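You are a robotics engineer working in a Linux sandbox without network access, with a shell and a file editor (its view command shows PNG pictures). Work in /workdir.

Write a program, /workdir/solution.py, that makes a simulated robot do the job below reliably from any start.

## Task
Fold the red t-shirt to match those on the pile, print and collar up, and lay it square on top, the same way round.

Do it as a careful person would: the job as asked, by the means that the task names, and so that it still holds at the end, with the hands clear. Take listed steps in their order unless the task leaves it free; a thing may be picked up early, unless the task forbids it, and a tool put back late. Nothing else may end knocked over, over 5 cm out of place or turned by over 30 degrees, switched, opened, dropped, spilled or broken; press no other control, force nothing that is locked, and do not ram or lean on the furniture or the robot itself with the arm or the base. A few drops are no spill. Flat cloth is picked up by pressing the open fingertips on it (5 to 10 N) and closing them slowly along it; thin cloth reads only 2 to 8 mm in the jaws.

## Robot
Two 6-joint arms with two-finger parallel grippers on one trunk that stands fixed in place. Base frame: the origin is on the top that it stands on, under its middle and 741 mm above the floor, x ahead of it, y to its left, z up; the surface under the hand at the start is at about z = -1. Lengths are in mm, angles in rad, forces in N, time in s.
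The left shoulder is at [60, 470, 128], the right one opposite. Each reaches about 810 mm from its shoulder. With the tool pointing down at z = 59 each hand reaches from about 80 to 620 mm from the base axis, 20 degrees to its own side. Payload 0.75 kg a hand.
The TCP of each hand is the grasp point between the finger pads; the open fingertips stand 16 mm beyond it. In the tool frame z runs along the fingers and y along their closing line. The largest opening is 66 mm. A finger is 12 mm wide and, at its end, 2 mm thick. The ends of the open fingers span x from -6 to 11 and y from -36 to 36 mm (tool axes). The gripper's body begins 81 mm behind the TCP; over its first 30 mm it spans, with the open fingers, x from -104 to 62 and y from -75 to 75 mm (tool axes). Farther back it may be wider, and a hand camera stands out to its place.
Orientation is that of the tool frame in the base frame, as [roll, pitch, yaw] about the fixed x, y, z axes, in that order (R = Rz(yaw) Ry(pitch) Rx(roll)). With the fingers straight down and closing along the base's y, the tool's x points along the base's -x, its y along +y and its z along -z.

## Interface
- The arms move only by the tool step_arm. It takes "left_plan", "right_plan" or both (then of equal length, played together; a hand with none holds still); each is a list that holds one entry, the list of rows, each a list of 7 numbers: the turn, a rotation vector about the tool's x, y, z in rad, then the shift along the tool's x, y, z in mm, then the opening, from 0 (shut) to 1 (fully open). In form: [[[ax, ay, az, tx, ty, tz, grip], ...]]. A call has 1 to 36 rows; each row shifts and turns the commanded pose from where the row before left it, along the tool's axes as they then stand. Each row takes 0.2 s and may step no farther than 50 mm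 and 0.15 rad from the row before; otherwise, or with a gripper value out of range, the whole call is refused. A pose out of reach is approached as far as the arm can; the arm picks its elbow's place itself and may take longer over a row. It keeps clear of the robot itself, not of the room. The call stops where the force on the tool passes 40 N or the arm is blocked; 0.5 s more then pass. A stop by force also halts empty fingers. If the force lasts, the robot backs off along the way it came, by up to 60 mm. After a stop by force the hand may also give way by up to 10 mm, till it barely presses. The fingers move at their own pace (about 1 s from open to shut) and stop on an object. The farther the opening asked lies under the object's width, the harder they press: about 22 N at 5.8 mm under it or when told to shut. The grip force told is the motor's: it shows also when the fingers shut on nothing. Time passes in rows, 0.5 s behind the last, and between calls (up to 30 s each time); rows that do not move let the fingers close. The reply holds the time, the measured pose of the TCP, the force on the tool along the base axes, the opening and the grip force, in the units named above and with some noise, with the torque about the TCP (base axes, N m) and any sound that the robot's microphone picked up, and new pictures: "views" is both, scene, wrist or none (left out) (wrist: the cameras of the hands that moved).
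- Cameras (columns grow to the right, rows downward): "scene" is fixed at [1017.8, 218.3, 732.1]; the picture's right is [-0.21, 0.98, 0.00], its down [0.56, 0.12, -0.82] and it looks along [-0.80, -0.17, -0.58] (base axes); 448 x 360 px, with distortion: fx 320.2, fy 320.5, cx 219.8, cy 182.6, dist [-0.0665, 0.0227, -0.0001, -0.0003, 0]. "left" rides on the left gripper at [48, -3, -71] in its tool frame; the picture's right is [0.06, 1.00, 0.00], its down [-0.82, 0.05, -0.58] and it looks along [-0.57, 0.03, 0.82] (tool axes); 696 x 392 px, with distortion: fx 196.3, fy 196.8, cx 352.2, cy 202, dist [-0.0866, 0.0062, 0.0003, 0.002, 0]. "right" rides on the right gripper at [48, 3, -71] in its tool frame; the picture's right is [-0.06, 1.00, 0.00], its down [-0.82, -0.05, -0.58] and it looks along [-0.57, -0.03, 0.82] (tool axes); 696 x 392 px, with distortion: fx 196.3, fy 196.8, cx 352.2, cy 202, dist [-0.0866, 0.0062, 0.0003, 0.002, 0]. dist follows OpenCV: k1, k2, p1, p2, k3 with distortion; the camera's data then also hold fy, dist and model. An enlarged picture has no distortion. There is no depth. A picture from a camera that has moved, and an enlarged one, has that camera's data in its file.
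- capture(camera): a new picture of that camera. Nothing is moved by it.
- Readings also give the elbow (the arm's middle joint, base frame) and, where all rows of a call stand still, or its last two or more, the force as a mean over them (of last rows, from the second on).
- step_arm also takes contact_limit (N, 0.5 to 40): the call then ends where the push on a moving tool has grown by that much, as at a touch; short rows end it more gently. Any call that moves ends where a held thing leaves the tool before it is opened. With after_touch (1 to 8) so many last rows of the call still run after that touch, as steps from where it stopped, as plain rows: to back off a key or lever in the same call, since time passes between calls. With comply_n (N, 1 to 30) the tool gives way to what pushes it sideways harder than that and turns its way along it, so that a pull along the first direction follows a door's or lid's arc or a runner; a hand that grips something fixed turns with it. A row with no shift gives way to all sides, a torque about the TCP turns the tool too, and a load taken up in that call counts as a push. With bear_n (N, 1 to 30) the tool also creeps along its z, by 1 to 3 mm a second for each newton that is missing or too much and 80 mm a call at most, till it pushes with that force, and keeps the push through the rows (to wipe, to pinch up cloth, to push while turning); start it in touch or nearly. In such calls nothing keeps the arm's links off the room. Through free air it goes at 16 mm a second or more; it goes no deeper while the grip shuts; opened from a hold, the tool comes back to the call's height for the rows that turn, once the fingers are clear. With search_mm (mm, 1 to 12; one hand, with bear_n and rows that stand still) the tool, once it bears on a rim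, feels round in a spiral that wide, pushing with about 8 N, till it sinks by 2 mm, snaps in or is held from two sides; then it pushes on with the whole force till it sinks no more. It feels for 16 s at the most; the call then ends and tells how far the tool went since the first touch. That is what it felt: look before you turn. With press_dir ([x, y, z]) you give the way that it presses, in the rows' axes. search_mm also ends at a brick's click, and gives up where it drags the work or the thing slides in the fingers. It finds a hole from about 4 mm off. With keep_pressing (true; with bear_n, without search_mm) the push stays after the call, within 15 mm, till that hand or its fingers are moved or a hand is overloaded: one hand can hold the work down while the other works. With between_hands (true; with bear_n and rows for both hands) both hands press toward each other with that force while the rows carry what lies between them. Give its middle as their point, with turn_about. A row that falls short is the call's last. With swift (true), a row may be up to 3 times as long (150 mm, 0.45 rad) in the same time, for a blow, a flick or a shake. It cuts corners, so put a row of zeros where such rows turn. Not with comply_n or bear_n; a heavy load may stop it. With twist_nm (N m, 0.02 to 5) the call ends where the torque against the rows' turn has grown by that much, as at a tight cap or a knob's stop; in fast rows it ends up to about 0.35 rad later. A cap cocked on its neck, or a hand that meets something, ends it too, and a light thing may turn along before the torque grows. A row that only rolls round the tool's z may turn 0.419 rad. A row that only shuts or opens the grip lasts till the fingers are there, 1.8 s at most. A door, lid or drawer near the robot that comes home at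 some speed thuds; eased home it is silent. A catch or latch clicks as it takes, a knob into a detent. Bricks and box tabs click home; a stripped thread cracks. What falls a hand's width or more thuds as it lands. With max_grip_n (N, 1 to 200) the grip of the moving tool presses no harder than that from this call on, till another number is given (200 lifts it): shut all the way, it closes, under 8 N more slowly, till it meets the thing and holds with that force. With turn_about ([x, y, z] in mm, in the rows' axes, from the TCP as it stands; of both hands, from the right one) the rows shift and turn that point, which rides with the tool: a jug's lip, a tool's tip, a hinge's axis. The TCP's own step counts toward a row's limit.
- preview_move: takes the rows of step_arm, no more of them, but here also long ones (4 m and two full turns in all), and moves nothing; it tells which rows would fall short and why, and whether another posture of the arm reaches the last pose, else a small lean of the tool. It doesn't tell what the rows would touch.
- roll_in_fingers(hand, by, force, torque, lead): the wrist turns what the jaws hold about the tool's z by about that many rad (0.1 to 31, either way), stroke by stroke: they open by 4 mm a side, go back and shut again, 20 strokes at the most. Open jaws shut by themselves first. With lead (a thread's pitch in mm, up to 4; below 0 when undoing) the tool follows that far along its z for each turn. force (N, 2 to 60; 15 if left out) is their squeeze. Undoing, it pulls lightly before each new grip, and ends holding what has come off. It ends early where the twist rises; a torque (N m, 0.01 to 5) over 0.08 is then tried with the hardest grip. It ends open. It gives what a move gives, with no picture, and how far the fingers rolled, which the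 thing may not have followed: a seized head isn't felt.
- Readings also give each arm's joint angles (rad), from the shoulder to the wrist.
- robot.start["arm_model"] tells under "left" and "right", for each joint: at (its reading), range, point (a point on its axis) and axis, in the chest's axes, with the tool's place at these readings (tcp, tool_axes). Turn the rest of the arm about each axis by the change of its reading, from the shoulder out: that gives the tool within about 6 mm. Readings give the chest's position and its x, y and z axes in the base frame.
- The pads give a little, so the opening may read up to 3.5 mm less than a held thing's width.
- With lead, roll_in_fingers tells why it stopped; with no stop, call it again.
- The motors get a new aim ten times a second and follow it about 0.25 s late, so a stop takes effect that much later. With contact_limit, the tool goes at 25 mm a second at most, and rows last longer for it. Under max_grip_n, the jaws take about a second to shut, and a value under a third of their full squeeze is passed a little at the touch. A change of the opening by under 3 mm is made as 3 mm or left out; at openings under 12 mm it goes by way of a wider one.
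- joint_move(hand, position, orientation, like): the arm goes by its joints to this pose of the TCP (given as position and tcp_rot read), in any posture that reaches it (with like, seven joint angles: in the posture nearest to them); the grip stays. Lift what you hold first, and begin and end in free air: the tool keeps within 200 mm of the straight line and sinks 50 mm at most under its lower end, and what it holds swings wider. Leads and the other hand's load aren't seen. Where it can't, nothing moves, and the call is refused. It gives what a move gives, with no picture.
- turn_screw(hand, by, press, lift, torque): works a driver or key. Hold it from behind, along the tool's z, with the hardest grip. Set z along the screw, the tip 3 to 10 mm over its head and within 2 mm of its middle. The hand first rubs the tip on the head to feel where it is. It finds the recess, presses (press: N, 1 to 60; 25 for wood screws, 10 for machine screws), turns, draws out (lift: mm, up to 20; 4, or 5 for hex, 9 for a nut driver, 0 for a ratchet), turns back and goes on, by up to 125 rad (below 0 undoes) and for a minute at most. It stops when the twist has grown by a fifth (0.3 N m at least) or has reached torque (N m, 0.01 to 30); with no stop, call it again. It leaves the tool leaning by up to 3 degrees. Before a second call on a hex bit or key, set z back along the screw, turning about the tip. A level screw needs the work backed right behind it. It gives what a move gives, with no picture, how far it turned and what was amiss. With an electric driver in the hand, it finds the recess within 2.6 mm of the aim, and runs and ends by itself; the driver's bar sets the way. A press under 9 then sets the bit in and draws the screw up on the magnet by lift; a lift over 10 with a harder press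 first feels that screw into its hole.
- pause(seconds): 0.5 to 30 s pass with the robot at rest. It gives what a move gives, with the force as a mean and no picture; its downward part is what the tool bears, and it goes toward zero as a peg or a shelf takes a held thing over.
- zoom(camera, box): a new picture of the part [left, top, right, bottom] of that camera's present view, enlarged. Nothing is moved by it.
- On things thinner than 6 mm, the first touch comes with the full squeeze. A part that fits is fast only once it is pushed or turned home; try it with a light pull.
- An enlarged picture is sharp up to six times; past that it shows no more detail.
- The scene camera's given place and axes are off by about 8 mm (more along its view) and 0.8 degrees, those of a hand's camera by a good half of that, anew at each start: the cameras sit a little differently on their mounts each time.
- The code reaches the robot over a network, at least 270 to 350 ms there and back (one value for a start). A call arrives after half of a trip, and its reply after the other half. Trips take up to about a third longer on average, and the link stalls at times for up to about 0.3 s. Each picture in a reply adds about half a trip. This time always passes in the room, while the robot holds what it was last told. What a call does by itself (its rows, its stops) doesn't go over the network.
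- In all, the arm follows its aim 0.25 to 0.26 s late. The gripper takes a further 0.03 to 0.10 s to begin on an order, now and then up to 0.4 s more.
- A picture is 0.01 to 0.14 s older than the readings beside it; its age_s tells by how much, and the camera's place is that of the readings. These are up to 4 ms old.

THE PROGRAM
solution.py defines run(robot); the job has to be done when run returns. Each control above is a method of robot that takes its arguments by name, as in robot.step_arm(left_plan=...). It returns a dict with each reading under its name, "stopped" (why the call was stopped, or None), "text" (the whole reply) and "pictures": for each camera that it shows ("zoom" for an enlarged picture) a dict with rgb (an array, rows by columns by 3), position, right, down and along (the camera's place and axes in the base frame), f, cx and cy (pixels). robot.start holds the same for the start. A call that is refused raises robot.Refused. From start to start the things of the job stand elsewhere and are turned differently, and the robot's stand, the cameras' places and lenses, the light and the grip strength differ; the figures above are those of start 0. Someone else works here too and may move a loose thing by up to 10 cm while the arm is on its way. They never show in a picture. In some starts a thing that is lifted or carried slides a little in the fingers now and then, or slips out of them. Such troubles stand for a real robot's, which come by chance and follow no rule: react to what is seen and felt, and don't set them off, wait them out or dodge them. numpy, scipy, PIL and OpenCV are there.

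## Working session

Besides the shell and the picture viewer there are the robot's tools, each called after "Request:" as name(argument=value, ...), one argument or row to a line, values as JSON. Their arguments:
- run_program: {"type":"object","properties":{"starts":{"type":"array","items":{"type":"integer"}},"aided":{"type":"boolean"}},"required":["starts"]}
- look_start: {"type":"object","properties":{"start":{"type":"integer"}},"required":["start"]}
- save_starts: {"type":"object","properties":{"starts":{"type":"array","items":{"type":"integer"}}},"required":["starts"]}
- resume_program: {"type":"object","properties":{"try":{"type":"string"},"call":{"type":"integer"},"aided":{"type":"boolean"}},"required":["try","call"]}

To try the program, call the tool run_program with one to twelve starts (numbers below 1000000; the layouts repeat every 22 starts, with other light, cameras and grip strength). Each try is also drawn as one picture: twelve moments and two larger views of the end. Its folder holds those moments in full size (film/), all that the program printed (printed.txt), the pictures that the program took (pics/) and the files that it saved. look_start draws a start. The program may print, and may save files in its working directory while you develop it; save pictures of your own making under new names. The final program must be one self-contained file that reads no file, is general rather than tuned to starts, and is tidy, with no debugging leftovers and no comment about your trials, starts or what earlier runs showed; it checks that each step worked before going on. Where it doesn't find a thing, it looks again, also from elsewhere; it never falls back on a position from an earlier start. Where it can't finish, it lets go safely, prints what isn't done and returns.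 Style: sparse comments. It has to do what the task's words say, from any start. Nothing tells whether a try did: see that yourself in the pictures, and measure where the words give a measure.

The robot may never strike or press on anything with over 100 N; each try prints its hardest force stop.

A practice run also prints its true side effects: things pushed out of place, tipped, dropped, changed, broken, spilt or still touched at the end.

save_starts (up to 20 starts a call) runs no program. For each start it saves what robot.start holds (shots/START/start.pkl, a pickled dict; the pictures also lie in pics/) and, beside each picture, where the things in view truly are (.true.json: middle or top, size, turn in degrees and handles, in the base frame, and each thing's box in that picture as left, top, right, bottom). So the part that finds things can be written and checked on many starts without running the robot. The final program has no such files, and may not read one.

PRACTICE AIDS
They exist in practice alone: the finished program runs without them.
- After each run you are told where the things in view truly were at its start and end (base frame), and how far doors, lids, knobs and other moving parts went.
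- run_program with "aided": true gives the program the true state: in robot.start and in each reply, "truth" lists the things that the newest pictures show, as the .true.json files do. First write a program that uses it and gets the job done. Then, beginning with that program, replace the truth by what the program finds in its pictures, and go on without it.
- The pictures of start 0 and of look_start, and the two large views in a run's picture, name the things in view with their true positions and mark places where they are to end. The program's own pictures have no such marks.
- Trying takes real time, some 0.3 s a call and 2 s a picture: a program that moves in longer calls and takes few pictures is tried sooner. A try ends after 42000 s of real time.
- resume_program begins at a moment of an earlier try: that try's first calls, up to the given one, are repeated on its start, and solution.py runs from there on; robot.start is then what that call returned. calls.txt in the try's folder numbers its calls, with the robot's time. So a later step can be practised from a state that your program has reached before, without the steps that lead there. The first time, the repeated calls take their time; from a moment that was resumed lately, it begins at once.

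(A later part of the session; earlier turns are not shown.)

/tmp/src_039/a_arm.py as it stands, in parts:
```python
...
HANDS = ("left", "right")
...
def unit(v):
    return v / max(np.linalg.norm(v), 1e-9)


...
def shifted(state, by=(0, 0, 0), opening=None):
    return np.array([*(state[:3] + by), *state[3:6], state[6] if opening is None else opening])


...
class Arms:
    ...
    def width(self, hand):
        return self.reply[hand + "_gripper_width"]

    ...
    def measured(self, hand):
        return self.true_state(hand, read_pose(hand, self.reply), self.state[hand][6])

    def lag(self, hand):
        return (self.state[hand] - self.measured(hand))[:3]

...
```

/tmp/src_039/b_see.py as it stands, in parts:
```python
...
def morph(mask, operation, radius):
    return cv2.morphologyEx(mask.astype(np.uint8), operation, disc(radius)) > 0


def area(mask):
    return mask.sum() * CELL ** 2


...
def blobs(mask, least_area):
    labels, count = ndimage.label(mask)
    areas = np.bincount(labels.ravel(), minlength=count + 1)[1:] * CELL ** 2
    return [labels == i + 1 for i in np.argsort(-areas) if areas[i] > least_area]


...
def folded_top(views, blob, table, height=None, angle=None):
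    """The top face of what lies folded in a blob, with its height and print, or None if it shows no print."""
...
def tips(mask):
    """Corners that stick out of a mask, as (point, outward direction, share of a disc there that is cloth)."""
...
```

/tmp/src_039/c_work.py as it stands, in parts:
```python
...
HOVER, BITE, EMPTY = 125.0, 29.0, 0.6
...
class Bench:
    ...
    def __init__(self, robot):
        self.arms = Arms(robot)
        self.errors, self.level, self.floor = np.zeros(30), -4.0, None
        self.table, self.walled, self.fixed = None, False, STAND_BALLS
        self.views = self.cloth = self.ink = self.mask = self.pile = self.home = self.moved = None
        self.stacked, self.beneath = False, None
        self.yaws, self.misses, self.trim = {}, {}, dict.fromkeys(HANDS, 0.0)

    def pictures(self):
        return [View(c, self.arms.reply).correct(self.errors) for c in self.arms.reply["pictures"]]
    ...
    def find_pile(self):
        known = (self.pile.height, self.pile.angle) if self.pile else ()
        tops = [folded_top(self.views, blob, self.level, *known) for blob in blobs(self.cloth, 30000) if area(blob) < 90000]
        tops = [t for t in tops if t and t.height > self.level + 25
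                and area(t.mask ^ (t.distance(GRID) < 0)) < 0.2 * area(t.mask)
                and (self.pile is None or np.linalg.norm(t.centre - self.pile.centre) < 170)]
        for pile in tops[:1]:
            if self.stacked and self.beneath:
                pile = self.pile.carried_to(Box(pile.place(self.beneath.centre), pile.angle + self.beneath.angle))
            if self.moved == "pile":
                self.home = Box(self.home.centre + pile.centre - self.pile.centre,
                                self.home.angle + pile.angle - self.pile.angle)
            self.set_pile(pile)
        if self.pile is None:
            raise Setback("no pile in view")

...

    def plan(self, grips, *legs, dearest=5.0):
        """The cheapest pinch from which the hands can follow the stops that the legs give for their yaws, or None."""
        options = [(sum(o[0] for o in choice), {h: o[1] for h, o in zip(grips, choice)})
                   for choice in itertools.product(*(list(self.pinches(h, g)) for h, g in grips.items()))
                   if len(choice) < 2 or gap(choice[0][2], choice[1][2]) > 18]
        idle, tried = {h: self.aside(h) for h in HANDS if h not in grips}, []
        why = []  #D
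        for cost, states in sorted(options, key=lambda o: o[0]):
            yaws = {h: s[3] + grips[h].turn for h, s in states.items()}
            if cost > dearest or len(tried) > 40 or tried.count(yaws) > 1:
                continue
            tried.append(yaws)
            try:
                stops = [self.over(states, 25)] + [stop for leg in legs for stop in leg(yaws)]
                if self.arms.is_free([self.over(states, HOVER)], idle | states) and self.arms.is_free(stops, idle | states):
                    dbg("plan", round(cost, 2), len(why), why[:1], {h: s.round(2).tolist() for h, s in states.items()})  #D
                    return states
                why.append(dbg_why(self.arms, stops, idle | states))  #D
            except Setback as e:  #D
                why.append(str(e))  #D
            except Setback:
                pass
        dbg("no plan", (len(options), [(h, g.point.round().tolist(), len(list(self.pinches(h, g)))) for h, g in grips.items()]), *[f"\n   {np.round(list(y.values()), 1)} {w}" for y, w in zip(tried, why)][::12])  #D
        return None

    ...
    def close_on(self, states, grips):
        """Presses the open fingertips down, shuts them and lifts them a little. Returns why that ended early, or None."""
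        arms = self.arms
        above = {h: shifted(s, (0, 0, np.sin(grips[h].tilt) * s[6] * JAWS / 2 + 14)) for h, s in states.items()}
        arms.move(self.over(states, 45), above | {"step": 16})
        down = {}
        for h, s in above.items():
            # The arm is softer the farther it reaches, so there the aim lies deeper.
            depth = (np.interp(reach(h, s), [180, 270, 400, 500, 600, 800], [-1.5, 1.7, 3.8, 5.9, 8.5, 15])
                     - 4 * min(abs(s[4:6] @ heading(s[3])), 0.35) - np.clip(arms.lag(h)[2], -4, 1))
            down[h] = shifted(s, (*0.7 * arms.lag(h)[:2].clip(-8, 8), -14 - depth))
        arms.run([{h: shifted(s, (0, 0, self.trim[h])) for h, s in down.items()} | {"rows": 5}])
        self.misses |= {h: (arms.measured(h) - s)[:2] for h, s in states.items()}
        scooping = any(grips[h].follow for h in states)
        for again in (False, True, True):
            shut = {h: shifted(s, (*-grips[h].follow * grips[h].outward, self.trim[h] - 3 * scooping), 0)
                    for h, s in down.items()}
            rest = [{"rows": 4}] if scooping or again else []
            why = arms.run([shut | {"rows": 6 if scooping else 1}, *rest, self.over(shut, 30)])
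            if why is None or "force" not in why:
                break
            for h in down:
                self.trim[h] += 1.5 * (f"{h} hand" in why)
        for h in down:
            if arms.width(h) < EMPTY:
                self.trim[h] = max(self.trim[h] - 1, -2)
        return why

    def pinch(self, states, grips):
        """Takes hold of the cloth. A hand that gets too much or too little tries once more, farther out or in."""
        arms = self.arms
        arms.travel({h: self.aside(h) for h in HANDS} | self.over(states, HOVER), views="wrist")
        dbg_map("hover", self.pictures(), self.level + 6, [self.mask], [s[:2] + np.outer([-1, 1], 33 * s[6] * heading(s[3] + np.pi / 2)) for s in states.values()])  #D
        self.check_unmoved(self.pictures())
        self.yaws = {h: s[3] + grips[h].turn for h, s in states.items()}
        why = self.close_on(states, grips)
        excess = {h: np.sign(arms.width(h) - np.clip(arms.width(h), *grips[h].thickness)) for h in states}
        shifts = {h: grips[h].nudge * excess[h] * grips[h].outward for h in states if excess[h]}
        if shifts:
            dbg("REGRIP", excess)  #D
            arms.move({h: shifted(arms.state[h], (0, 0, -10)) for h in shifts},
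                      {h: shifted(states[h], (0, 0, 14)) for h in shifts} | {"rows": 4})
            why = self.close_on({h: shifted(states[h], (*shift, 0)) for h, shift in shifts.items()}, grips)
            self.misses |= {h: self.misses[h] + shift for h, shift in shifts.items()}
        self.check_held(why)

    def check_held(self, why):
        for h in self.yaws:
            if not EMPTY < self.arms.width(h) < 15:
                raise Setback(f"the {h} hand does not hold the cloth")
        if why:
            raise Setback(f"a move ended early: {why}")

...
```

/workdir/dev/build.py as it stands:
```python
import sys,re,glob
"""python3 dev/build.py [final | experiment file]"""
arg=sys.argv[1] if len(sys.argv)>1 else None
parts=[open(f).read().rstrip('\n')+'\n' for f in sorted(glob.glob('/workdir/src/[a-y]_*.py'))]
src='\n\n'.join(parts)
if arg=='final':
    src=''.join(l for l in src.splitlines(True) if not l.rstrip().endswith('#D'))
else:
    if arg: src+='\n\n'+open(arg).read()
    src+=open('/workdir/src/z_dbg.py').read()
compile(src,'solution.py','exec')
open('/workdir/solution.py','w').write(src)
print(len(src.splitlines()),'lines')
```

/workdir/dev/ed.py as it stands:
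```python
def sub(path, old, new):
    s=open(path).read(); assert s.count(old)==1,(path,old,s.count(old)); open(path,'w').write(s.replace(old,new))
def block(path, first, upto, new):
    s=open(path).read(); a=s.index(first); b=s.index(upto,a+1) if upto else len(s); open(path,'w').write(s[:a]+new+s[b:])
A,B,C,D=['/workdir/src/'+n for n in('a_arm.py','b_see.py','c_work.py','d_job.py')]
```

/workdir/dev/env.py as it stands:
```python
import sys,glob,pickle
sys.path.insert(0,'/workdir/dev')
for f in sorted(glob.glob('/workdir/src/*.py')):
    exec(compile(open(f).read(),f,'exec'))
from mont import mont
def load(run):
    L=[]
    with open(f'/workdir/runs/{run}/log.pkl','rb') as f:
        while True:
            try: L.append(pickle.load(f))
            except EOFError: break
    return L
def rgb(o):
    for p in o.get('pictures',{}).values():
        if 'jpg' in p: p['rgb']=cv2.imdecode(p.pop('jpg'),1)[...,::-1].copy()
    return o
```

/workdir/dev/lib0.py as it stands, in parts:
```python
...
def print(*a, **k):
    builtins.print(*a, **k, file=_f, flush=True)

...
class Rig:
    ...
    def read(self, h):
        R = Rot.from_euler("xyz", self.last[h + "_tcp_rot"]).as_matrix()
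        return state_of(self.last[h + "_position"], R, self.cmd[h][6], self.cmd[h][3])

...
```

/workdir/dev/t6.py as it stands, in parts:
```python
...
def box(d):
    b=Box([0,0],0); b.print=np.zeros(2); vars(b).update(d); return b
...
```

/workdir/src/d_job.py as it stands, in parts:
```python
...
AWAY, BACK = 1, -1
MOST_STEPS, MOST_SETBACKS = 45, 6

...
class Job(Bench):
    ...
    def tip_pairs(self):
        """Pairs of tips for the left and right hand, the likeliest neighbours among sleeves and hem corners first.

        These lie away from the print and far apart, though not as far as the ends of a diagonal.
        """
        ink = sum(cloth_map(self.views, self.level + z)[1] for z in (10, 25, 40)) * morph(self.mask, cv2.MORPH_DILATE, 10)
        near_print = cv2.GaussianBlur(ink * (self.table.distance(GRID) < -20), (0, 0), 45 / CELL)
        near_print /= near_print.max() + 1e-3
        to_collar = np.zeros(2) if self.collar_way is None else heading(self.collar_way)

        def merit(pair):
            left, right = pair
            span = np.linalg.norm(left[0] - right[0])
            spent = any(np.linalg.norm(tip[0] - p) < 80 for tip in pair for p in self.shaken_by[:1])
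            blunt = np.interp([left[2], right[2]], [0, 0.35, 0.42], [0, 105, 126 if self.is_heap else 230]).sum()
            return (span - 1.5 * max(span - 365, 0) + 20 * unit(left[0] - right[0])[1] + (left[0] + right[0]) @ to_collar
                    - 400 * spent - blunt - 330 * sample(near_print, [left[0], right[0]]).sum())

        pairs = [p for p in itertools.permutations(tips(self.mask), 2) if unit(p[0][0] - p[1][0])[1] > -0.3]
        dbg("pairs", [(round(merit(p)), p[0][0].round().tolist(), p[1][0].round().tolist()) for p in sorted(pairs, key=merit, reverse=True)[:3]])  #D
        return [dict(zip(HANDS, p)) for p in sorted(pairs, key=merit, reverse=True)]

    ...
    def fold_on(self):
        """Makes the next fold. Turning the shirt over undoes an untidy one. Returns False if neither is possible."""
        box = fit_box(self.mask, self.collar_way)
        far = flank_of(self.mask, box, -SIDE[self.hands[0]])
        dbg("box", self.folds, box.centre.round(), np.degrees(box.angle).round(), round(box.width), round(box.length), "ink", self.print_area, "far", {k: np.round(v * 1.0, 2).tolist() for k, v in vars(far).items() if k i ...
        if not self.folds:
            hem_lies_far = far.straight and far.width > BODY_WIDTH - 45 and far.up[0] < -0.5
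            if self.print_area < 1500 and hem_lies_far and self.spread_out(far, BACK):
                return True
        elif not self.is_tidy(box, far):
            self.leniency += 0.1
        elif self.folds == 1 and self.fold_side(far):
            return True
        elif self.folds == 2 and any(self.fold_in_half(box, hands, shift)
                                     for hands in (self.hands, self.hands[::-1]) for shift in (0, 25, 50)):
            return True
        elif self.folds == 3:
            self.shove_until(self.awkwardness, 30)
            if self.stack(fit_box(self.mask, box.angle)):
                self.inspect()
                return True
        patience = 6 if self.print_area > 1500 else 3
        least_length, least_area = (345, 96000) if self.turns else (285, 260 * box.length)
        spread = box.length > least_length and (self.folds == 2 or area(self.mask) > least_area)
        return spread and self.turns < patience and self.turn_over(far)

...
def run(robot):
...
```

View /workdir/pics/a.png

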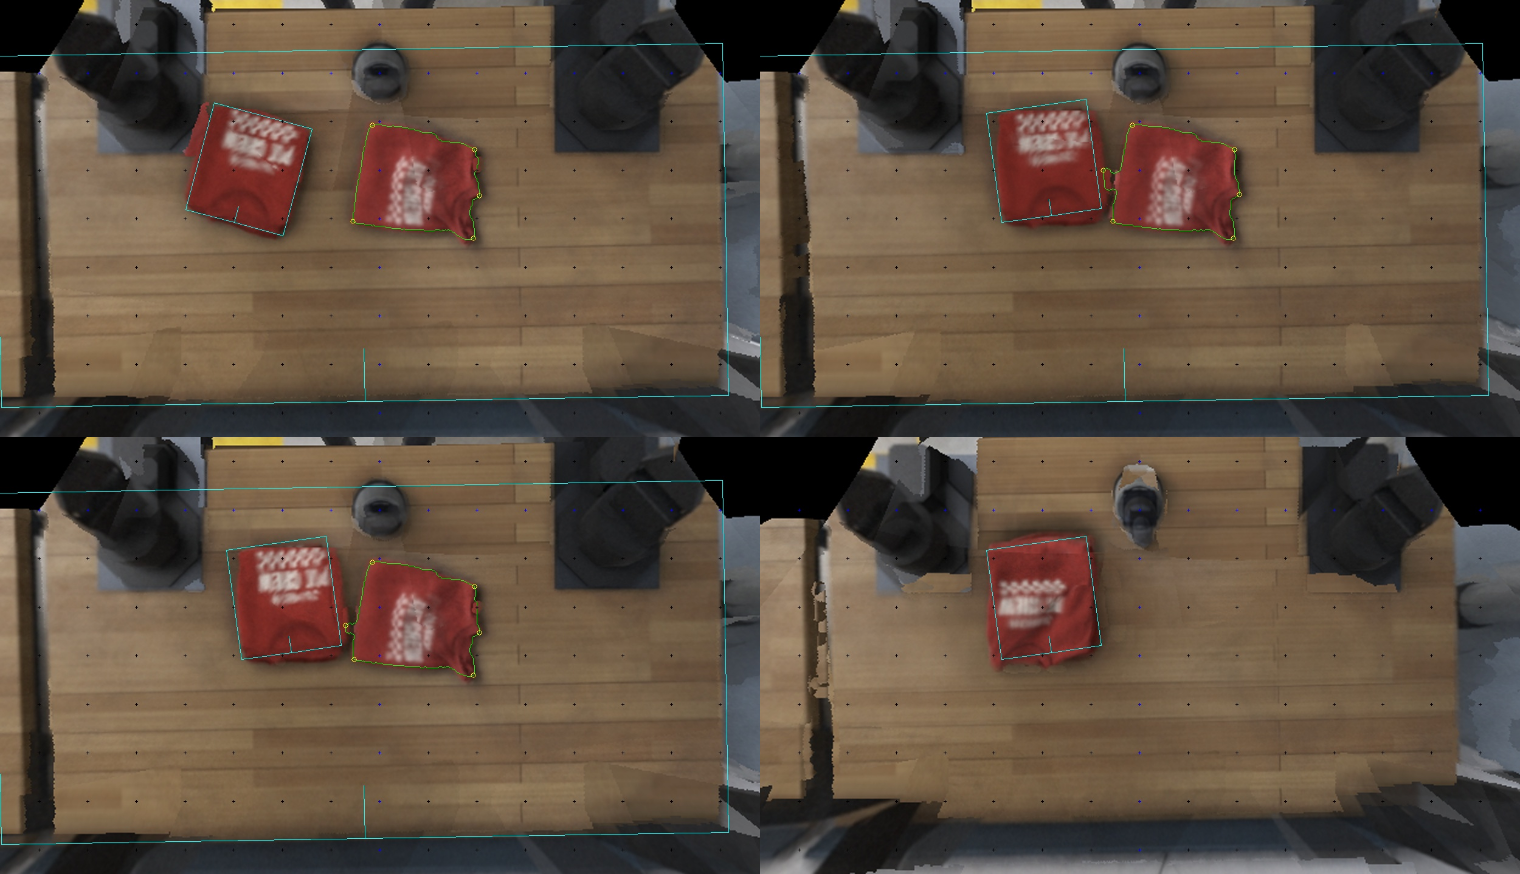

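```bash
cd /workdir && python3 - <<'E'
exec(open('dev/ed.py').read())
sub(C,"""        tops = [folded_top(self.views, blob, self.level, *known) for blob in blobs(self.cloth, 30000) if area(blob) < 90000]
""","""        parts = blobs(morph(self.cloth, cv2.MORPH_OPEN, 30), 30000)
        tops = [folded_top(self.views, part, self.level, *known) for part in parts if area(part) < 90000]
""")
sub(C,"""        self.yaws, self.misses, self.trim = {}, {}, dict.fromkeys(HANDS, 0.0)
""","""        self.yaws, self.misses, self.trim = {}, {}, dict.fromkeys(HANDS, 0.0)
        self.empty_pinches = []
""")
sub(C,"""    def plan(self, grips, *legs, dearest=5.0):
        \"\"\"The cheapest pinch from which the hands can follow the stops that the legs give for their yaws, or None.\"\"\"
""","""    def is_futile(self, point):
        return sum(np.linalg.norm(point - spot) < 45 for spot in self.empty_pinches[-6:]) > 1

    def plan(self, grips, *legs, dearest=5.0):
        \"\"\"The cheapest pinch from which the hands can follow the stops that the legs give for their yaws, or None.\"\"\"
""")
sub(C,"""            self.misses |= {h: self.misses[h] + shift for h, shift in shifts.items()}
        self.check_held(why)
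""","""            self.misses |= {h: self.misses[h] + shift for h, shift in shifts.items()}
        self.empty_pinches += [grips[h].point for h in states if arms.width(h) < EMPTY]
        self.check_held(why)
        self.empty_pinches = []
""")
sub(C,"""        self.misses |= {h: (arms.measured(h) - s)[:2] for h, s in states.items()}
        scooping""","""        self.misses |= {h: (arms.measured(h) - s)[:2] for h, s in states.items()}
        for h in states:
            push = arms.reply[h + "_force"][2]
            if push > 23:
                down[h][2] += np.clip(-arms.lag(h)[2] * (1 - 17 / push), 0.5, 5)
        scooping""")
sub(D,"""        pairs = [p for p in itertools.permutations(tips(self.mask), 2) if unit(p[0][0] - p[1][0])[1] > -0.3]
""","""        usable = [tip for tip in tips(self.mask) if not self.is_futile(tip[0])]
        pairs = [p for p in itertools.permutations(usable, 2) if unit(p[0][0] - p[1][0])[1] > -0.3]
""")
sub(D,"MOST_STEPS, MOST_SETBACKS = 45, 6","MOST_STEPS, MOST_SETBACKS = 45, 8")
E
grep -h -A3 "close_on" runs/039_*2226*/verbose.txt | grep -v "^--" | tail -32 | cut -c1-220; cat dev/stages.py | head -40
```

```text
[76] close_on<pinch t=279.0 real=2010 rows=5 stops so far: 5, the hardest at 57 N stopped in row 5 (right hand): the force on the tool passed its limit at 46 N (the readings are from after the | l [315  16 -12] e[ 2 -4 1
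[77] close_on<pinch t=280.7 real=2065 rows=2 stops so far: 5, the hardest at 57 N | l [315  16  18] e[ -3   1 -12] F[ 2 -3 -2] w8.7 | r [  68 -183   24] e[ 0 -3 -3] F[ 1  1 -5] w0.0
REGRIP {'left': np.float64(1.0), 'right': np.float64(-1.0)}
[78] pinch<take t=288.2 real=2259 rows=5 stops so far: 5, the hardest at 57 N | l [315  15  11] e[-2  0 -6] F[ 2 -3  0] w47.7 | r [  67 -182   11] e[0 2 3] F[-1  0  3] w48.0
[79] close_on<pinch t=289.7 real=2292 rows=3 stops so far: 5, the hardest at 57 N | l [319  21  11] e[ 0 -2  5] F[1 0 2] w47.7 | r [  70 -175   11] e[-2  3  2] F[-1  1  3] w48.0
[80] close_on<pinch t=291.7 real=2340 rows=5 stops so far: 6, the hardest at 57 N stopped in row 5 (right hand): the force on the tool passed its limit at 50 N (the readings are from after the | l [319  23 -12] e[-1 -3 1
[81] close_on<pinch t=293.1 real=2373 rows=2 stops so far: 6, the hardest at 57 N | l [319  23  18] e[ -2   1 -11] F[ 3 -4 -3] w9.9 | r [  71 -177   25] e[ 0 -3 -5] F[ 0  0 -4] w0.0
SETBACK the right hand does not hold the cloth
[82] let_go<put_down t=296.0 real=2442 rows=8 stops so far: 6, the hardest at 57 N | l [327  36 151] e[ -3  -1 -12] F[ 0 -1 -2] w29.4 | r [  65 -192  159] e[ 1 -1 -8] F[ 0  1 -3] w30.1
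[83] tour<look t=300.2 real=2449 rows=16 stops so far: 6, the hardest at 57 N | l [420 280 280] e[ 1 -2 -8] F[ 2 -1 -2] w63.5 | r [ 420 -280  280] e[ 0  0 -7] F[-6 -3 -4] w63.5
[87] close_on<pinch t=319.8 real=2476 rows=4 stops so far: 6, the hardest at 57 N | l [314  28  11] e[ 2 -1  6] F[0 0 3] w48.4 | r [  68 -177   11] e[-1  1  3] F[0 0 2] w48.4
[88] close_on<pinch t=321.8 real=2524 rows=5 stops so far: 7, the hardest at 57 N stopped in row 5 (right hand): the force on the tool passed its limit at 53 N (the readings are from after the | l [312  28 -12] e[ 3 -3  
[89] close_on<pinch t=323.6 real=2578 rows=2 stops so far: 7, the hardest at 57 N | l [312  28  18] e[ -3   4 -11] F[ 1 -1 -4] w8.1 | r [  69 -178   23] e[ 0 -3 -5] F[-1  0 -5] w0.0
REGRIP {'left': np.float64(1.0), 'right': np.float64(-1.0)}
[90] pinch<take t=331.3 real=2776 rows=5 stops so far: 7, the hardest at 57 N | l [314  28  11] e[-2  2 -2] F[-4  2 -2] w47.7 | r [  68 -177   11] e[-1  1  2] F[0 0 2] w48.0
[91] close_on<pinch t=332.8 real=2813 rows=3 stops so far: 7, the hardest at 57 N | l [317  34  11] e[-1 -1  7] F[ 1 -1  2] w47.7 | r [  71 -171   11] e[-1  3  2] F[-1  0  2] w48.0
[92] close_on<pinch t=334.8 real=2868 rows=5 stops so far: 8, the hardest at 63 N stopped in row 5 (right hand): the force on the tool passed its limit at 63 N (the readings are from after the | l [317  35 -12] e[-1 -2  
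[93] close_on<pinch t=336.6 real=2922 rows=2 stops so far: 8, the hardest at 63 N | l [317  35  18] e[-4  2 -9] F[ 1 -2 -4] w8.1 | r [  72 -173   23] e[-1 -4 -5] F[ 1  0 -4] w0.0
SETBACK the right hand does not hold the cloth
[94] let_go<put_down t=343.9 real=3102 rows=8 stops so far: 8, the hardest at 63 N | l [324  48 152] e[-3  0 -7] F[ 0 -1 -2] w30.1 | r [  66 -187  157] e[ 0 -3 -7] F[ 1  0 -3] w30.1
[95] tour<look t=348.0 real=3107 rows=16 stops so far: 8, the hardest at 63 N | l [420 280 280] e[ 0  0 -5] F[-1  0 -3] w66.0 | r [ 420 -280  280] e[-3  2 -4] F[-6 -2 -5] w66.0
[99] close_on<pinch t=367.0 real=3138 rows=4 stops so far: 8, the hardest at 63 N | l [305  35  11] e[ 2  0 10] F[0 0 2] w48.0 | r [  68 -172   11] e[0 2 3] F[0 0 2] w48.0
[100] close_on<pinch t=368.9 real=3187 rows=5 stops so far: 9, the hardest at 63 N stopped in row 5 (right hand): the force on the tool passed its limit at 54 N (the readings are from after the | l [303  35 -12] e[ 3  0 
[101] close_on<pinch t=370.7 real=3239 rows=2 stops so far: 9, the hardest at 63 N | l [303  35  18] e[-1  2 -8] F[ 2 -2 -3] w6.8 | r [  68 -173   20] e[-1 -3 -6] F[ 0  1 -4] w0.0
REGRIP {'left': np.float64(1.0), 'right': np.float64(-1.0)}
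[102] pinch<take t=377.6 real=3419 rows=5 stops so far: 9, the hardest at 63 N | l [305  35  11] e[-1 -1  0] F[-2  1  0] w47.7 | r [  68 -172   11] e[-1  1  1] F[0 0 2] w47.7
[103] close_on<pinch t=379.1 real=3454 rows=3 stops so far: 9, the hardest at 63 N | l [307  41  11] e[ 2 -3 10] F[2 0 2] w47.7 | r [  71 -166   11] e[-2  2  2] F[-2  1  3] w47.7
[104] close_on<pinch t=381.0 real=3508 rows=5 stops so far: 10, the hardest at 63 N stopped in row 5 (right hand): the force on the tool passed its limit at 49 N (the readings are from after the | l [306  43 -12] e[ 1 -2
[105] close_on<pinch t=382.4 real=3547 rows=2 stops so far: 10, the hardest at 63 N | l [306  43  18] e[-1  0 -7] F[ 0  0 -4] w5.9 | r [  72 -167   22] e[-2 -3 -6] F[ 0  0 -5] w0.0
SETBACK the right hand does not hold the cloth
[106] let_go<put_down t=385.3 real=3615 rows=8 stops so far: 10, the hardest at 63 N | l [312  58 152] e[ -1  -2 -10] F[ 1 -2 -3] w29.8 | r [  66 -181  156] e[ 0 -3 -8] F[ 0  0 -3] w30.1
shove {'left': array([234.04496882, 350.77511383,   4.56392277,   1.49987054,  -0.02480322,  -0.34912004,   1.        ])} 72 29 [177. 204.] 176.0
"""[ST=..] python3 dev/stages.py run cols width starts.. : first look after each stage"""
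exec(open('/workdir/dev/env.py').read())
import re
ims=[];labs=[]
for s in sys.argv[4:]:
    d=f'/workdir/runs/{int(sys.argv[1]):03d}_start{s}'; txt=open(d+'/verbose.txt').read(); cur=None
    mir=float(re.search(r'pile \[ *[-\d.]+ +([-\d.]+)',txt)[1])<0
    for l in txt.splitlines():
        w=l.split()[0] if l.split() else ''
        if w in os.environ.get('ST','spread_out turn_over fold_side fold_in_half').split(): cur=w
        m=re.match(r'look (\d+)',l)
        if m and cur:
            im=cv2.imread(f'{d}/m{int(m[1]):03d}_look.jpg'); ims.append(im[130:630,210:770] if not mir else im[130:630,480:1040]); labs.append(f'{s} {m[1]} {cur}'); cur=None
mont(ims,'/workdir/pics/a.png',int(sys.argv[2]),int(sys.argv[3]),labs)
```

```bash
cd /workdir && python3 - <<'E'
import re,glob,numpy as np
rows=[];st=[]
for f in glob.glob('runs/0[23][0-9]_*/verbose.txt'):
    L=open(f).read().splitlines()
    for i,l in enumerate(L):
        if 'close_on<pinch' in l and 'rows=5 ' in l:
            for m in re.finditer(r'\| ([lr]) \[([^\]]*)\] e\[([^\]]*)\] F\[([^\]]*)\] w([\d.]+)',l):
                p,e,F=[np.array(m[k].split(),float) for k in (2,3,4)]
                if float(m[5])<25 or p[2]>3: continue
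                r=np.hypot(p[0]-60,p[1]-(470 if m[1]=='l' else -470))
                if 'stopped in' in l:
                    if ('left hand' in l)==(m[1]=='l'): st.append((f[5:18],int(r),p.tolist()))
                else: rows.append((r,e[2],F[2]))
a=np.array(rows)
for lo,hi in((150,250),(250,330),(330,420),(420,500),(500,600),(600,800)):
    b=a[(a[:,0]>lo)&(a[:,0]<=hi)]
    if len(b)>5: print(lo,hi,len(b),'slope mm/N',np.polyfit(b[:,2],b[:,1],1).round(2),'F',np.percentile(b[:,2],[5,50,95]))
print(len(st),st)
E
```

```text
150 250 24 slope mm/N [0.03 3.2 ] F [ 2.   14.   30.85]
250 330 96 slope mm/N [0.18 2.71] F [ 5.75 17.   30.  ]
330 420 160 slope mm/N [0.18 4.62] F [ 6.95 14.   22.  ]
420 500 328 slope mm/N [0.26 4.41] F [ 6. 14. 20.]
500 600 294 slope mm/N [0.18 7.3 ] F [ 8. 14. 18.]
600 800 215 slope mm/N [ 0.18 10.68] F [ 7. 12. 17.]
10 [('039_start2226', 287, [68.0, -183.0, -6.0]), ('039_start2226', 293, [71.0, -177.0, -5.0]), ('039_start2226', 292, [69.0, -178.0, -7.0]), ('039_start2226', 297, [72.0, -173.0, -7.0]), ('039_start2226', 297, [68.0, -173.0, -10.0]), ('039_start2226', 303, [72.0, -167.0, -8.0]), ('039_start2240', 324, [192.0, -174.0, -6.0]), ('031_start1989', 283, [305.0, 327.0, -13.0]), ('039_start2231', 234, [197.0, 280.0, -6.0]), ('039_start2223', 286, [178.0, -209.0, -1.0])]
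```

```bash
cd /workdir && python3 - <<'E'
exec(open('dev/ed.py').read())
block(C,"        arms.run([{h: shifted(s, (0, 0, self.trim[h]))","            shut = {h:","""        why = arms.run([{h: shifted(s, (0, 0, self.trim[h])) for h, s in down.items()} | {"rows": 5}])
        self.misses |= {h: (arms.measured(h) - s)[:2] for h, s in states.items()}
        pushes = {h: 45 if why and f"{h} hand" in why else arms.reply[h + "_force"][2] for h in states}
        eased = {h: shifted(down[h], (0, 0, 0.15 * (push - 16))) for h, push in pushes.items() if push > 23}
        down |= eased
        scooping = any(grips[h].follow for h in states)
        for again in (why or eased, True, True):
""")
sub(C,"""            rest = [{"rows": 4}] if scooping or again else []
""","""            rest = [{"rows": 4 if scooping else 6}] if scooping or again else []
""")
sub(D,"""        least_length, least_area = (345, 96000) if self.turns else (285, 260 * box.length)
""","""        least_length, least_area = (345, 96000) if self.turns else (285, 288 * box.length)
""")
sub(C,"""        options = [(sum(o[0] for o in choice)""","""        if any(self.is_futile(grip.point) for grip in grips.values()):
            return None
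        options = [(sum(o[0] for o in choice)""")
E
sed -n '/def close_on/,/def check_held/p' src/c_work.py; sh dev/all6.sh
```

```text
    def close_on(self, states, grips):
        """Presses the open fingertips down, shuts them and lifts them a little. Returns why that ended early, or None."""
        arms = self.arms
        above = {h: shifted(s, (0, 0, np.sin(grips[h].tilt) * s[6] * JAWS / 2 + 14)) for h, s in states.items()}
        arms.move(self.over(states, 45), above | {"step": 16})
        down = {}
        for h, s in above.items():
            # The arm is softer the farther it reaches, so there the aim lies deeper.
            depth = (np.interp(reach(h, s), [180, 270, 400, 500, 600, 800], [-1.5, 1.7, 3.8, 5.9, 8.5, 15])
                     - 4 * min(abs(s[4:6] @ heading(s[3])), 0.35) - np.clip(arms.lag(h)[2], -4, 1))
            down[h] = shifted(s, (*0.7 * arms.lag(h)[:2].clip(-8, 8), -14 - depth))
        why = arms.run([{h: shifted(s, (0, 0, self.trim[h])) for h, s in down.items()} | {"rows": 5}])
        self.misses |= {h: (arms.measured(h) - s)[:2] for h, s in states.items()}
        pushes = {h: 45 if why and f"{h} hand" in why else arms.reply[h + "_force"][2] for h in states}
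        eased = {h: shifted(down[h], (0, 0, 0.15 * (push - 16))) for h, push in pushes.items() if push > 23}
        down |= eased
        scooping = any(grips[h].follow for h in states)
        for again in (why or eased, True, True):
            shut = {h: shifted(s, (*-grips[h].follow * grips[h].outward, self.trim[h] - 3 * scooping), 0)
                    for h, s in down.items()}
            rest = [{"rows": 4 if scooping else 6}] if scooping or again else []
            why = arms.run([shut | {"rows": 6 if scooping else 1}, *rest, self.over(shut, 30)])
            if why is None or "force" not in why:
                break
            for h in down:
                self.trim[h] += 1.5 * (f"{h} hand" in why)
        for h in down:
            if arms.width(h) < EMPTY:
                self.trim[h] = max(self.trim[h] - 1, -2)
        return why

    def pinch(self, states, grips):
        """Takes hold of the cloth. A hand that gets too much or too little tries once more, farther out or in."""
        arms = self.arms
        arms.travel({h: self.aside(h) for h in HANDS} | self.over(states, HOVER), views="wrist")
        dbg_map("hover", self.pictures(), self.level + 6, [self.mask], [s[:2] + np.outer([-1, 1], 33 * s[6] * heading(s[3] + np.pi / 2)) for s in states.values()])  #D
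        self.check_unmoved(self.pictures())
        self.yaws = {h: s[3] + grips[h].turn for h, s in states.items()}
        why = self.close_on(states, grips)
        excess = {h: np.sign(arms.width(h) - np.clip(arms.width(h), *grips[h].thickness)) for h in states}
        shifts = {h: grips[h].nudge * excess[h] * grips[h].outward for h in states if excess[h]}
        if shifts:
            dbg("REGRIP", excess)  #D
            arms.move({h: shifted(arms.state[h], (0, 0, -10)) for h in shifts},
                      {h: shifted(states[h], (0, 0, 14)) for h in shifts} | {"rows": 4})
            why = self.close_on({h: shifted(states[h], (*shift, 0)) for h, shift in shifts.items()}, grips)
            self.misses |= {h: self.misses[h] + shift for h, shift in shifts.items()}
        self.empty_pinches += [grips[h].point for h in states if arms.width(h) < EMPTY]
        self.check_held(why)
        self.empty_pinches = []

    def check_held(self, why):
##### 110 [289. 250.] ([202, -60], -25, 3) ([142, -82], -10, 390, 9) ([225, -405], 98, 47, 55) 275 622 shake spread turnUP turnDOWN again side unstrip half unpack stack off [289. 250.] 169 1 0 272.6 10
##### 111 [ 267. -225.] ([202, 38], 25, 1) ([135, 68], 10, 390, 8) ([225, 405], -98, 46, 55) 295 602 push SHAKE-FAILS spread turnUP turnDOWN again side unstrip half unpack stack off push [ 288. -280.] 16 12 12 265.4 11
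##### 113 [394. 347.] ([202, -8], -25, 0) ([142, -45], -15, 390, 8) ([225, -405], 98, 40, 55) 295 602 shake spread turnUP turnDOWN again side unstrip half unpack push stack off push [391. 230.] -205 7 1 300.8 12
##### 114 [318. 112.] ([158, -68], -10, 7) ([142, -52], -15, 330, 5) ([225, -405], 98, 47, 55) 295 602 push shake spread turnUP turnDOWN again side unstrip half unpack stack off push [304. 262.] 180 19 1 295.6 12
##### 116 [192. 261.] ([172, -90], 0, 11) ([142, -75], -15, 330, 5) ([225, -405], 98, 47, 55) 295 602 shake spread turnUP turnDOWN again side unstrip half unpack stack off [192. 261.] -153 38 0 273.6 14
##### 117 [355. 222.] ([195, -45], -25, 2) ([135, -68], -10, 390, 8) ([225, -405], 98, 44, 55) 295 602 push shake spread turnUP turnDOWN again side unstrip half unpack push stack off push push [347. 236.] -188 6 4 313.6 15
##### 119 [ 212. -262.] ([240, 45], 25, 2) ([135, 68], 10, 390, 8) ([225, 405], -98, 47, 55) 295 602 shake spread turnUP turnDOWN again side unstrip half unpack stack OFF-FAILS [ 212. -262.] -15 15 0 246.3 10
##### 121 [322. 454.] ([202, -8], -25, 0) ([142, -45], -15, 390, 8) ([225, -405], 98, 47, 55) 295 602 shake spread turnUP turnDOWN again side unstrip half unpack push stack off push [310. 244.] 174 0 2 301.4 13
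##### 122 [352. 446.] ([202, -8], -25, 0) ([142, -45], -15, 390, 8) ([240, -412], 102, 51, 55) 305 601 shake spread turnUP turnDOWN again side unstrip half unpack push stack off push [298. 259.] 170 1 2 300.1 14
##### 123 [ 199. -198.] ([202, 68], 25, 3) ([142, 82], 10, 390, 9) ([225, 405], -98, 44, 55) 280 617 push shake spread turnUP turnDOWN again side unstrip half unpack stack off push [ 307. -247.] 2 0 2 294.8 12
##### 128 [295. 276.] ([188, -75], -20, 4) ([135, -75], -10, 390, 9) ([225, -405], 98, 47, 55) 295 602 shake spread turnUP turnDOWN again side unstrip half unpack push stack off push [309. 233.] -177 0 10 295.2 13
##### 129 [276. 197.] ([158, -75], -10, 7) ([142, -68], -15, 330, 5) ([225, -405], 98, 46, 55) 285 612 push shake spread turnUP turnDOWN again side unstrip half unpack stack off push [274. 257.] -169 13 1 291.6 12
##### 14 [225. 198.] ([142, -75], -5, 10) ([128, -52], -10, 330, 7) ([232, -412], 102, 52, 55) 305 599 push shake spread turnUP turnDOWN again side unstrip half unpack push stack off push [291. 267.] 160 2 6 308.7 14
##### 16 [351. 289.] ([188, -38], -20, 2) ([135, -68], -10, 390, 8) ([225, -405], 98, 47, 55) 295 602 shake spread turnUP turnDOWN again side unstrip half unpack push stack off push [327. 250.] 160 0 1 295.8 12
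##### 5 [261. 221.] ([158, -75], -15, 8) ([150, -82], -15, 330, 5) ([225, -405], 98, 47, 55) 280 617 push shake spread turnUP turnDOWN again side unstrip half unpack stack off push [303. 237.] -180 0 1 294.2 12
##### 61 [334. 327.] ([172, -15], -15, 3) ([135, -68], -10, 360, 7) ([225, -405], 98, 48, 55) 295 602 shake spread turnUP turnDOWN again side unstrip half unpack push stack off push [309. 257.] 167 2 1 294.4 13
```

```bash
cd /workdir && cat dev/replay.py | head -60; python3 dev/build.py final && awk 'length>128' solution.py | wc -l && wc -l solution.py && python3 -m pyflakes solution.py 2>&1 | head; grep -n "dbg\|#D" solution.py | head
```

```text
"""python3 dev/replay.py runs/NNN_* : top views of a try of the final build, from its saved pictures"""
exec(open('/workdir/dev/env.py').read())
import json
dbg=lambda *a:None
o=load('031_start1996')[0][3]; MOUNT={}
for h in HANDS:
    p=o['pictures'][h]; R=Rotation.from_euler('xyz',o[h+'_tcp_rot']).as_matrix()
    MOUNT[h]=R.T@(np.array(p['position'])-o[h+'_position']),R.T@np.stack([p[k] for k in('right','down','along')],1)
def replies(d):
    out={}
    for f in sorted(glob.glob(d+'/pics/*.png')):
        n,c=os.path.basename(f)[:-4].split('_'); p=json.load(open(f[:-3]+'json')); p['file']=f; r=out.setdefault(int(n),{'pictures':{}}); r['pictures'][c]=p
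        if c in HANDS:
            R=Rotation.from_matrix(np.stack([p[k] for k in('right','down','along')],1)@MOUNT[c][1].T); t=p['position']-R.apply(MOUNT[c][0])
            q=inverse(c,state_of(c,t+16*R.as_matrix()[:,2],R.as_matrix(),1),-3); q=np.ones(6) if q is None else q; m=-SIDE[c]
            r|={c+'_position':t,c+'_tcp_rot':R.as_euler('xyz'),c+'_gripper_width':66,c+'_joint angles':np.insert(q*[m,1,1,m,1,m],2,0)}
    return out
def views(r):
    for p in r['pictures'].values(): p['rgb']=cv2.imread(p['file'])[...,::-1].copy()
    return [View(c,r) for c in r['pictures']]
class Still(Job):
    def __init__(s):
        class R: start=o
        super().__init__(R)
if __name__=='__main__':
  for d in sys.argv[1:]:
    RS=replies(d); ns=sorted(RS); j=Still(); V=[v for n in ns[1:12] for v in views(RS[n])]
    j.errors,j.level=calibrate(V); j.table=find_table(V,j.level); j.interpret(V); log=[]; keep=[]
    for i,n in enumerate(ns):
        P=RS[n]['pictures']
        if len(P)==3 and abs(P['left']['position'][2]-508)<40 and abs(P['right']['position'][2]-508)<40 and abs(P['left']['position'][1]-196)<50:
            close=ns[i+1:i+4] if [len(RS[k]['pictures']) for k in ns[i+1:i+4]]==[1,1,2] else []
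            V=[v.correct(j.errors) for k in ns[i-2:i+1]+close for v in views(RS[k])]; cloth=cloth_map(V,j.level+6)[0]
            done=not j.stacked and close and not blobs(morph(cloth&(j.pile.distance(GRID)>40),cv2.MORPH_OPEN,8),12000)
            j.interpret(V,not done); pile=j.pile
            if done:
                top=folded_top(V,j.cloth&(pile.distance(GRID)<80),j.level,angle=pile.angle); j.stacked=True
                low,high=np.percentile(pile.own(GRID[top.mask]),[.3,99.7],axis=0); beyond=np.array([-low,high])-[pile.width/2,pile.length/2]
                cv2.imwrite(f'{d}/m{n:03d}_end.jpg',dbg_map('',V,pile.height+20,[],[pile]))
                T=f'TOP {pile.own(top.centre).round()} {top.width:.0f} {top.length:.0f} {np.degrees(wrap(top.angle-pile.angle)):.0f} {top.height-j.level:.0f} {(pile.own(top.print)-pile.own(pile.print)).round()} {beyond.T.ravel().round()}'
                pile.height,j.beneath=top.height,Box(top.own(pile.centre),pile.angle-top.angle)
            cv2.imwrite(f'{d}/m{n:03d}_look.jpg',dbg_map('',V,j.level+6,[j.mask],[j.pile,j.table]))
            log+=[f'look {n} area {area(j.mask)} pile {pile.centre.round()} {np.degrees(pile.angle):.0f} {pile.width:.0f} {pile.length:.0f}']+([T] if done else [])
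            keep.append(dict(n=n,mask=j.mask,ink=j.ink.astype(np.float16),pile=dict(vars(j.pile)),table=vars(j.table),level=j.level,errors=j.errors))
    open(d+'/verbose.txt','w').write('\n'.join(log)+'\n'); pickle.dump(keep,open(d+'/looks.pkl','wb'))
1641 lines
0
1641 solution.py
python3.13: No module named pyflakes
```

```bash
cd /workdir && for s in 2213 2216; do cp runs/033_start$s/verbose.txt /tmp/v$s; done; python3 dev/replay.py runs/033_start2213 & python3 dev/replay.py runs/033_start2216; wait; for s in 2213 2216; do diff runs/033_start$s/verbose.txt /tmp/v$s && echo same; done; cp -r src /tmp/src_040; cp solution.py /tmp/final_040.py
```

```text
same
same
```

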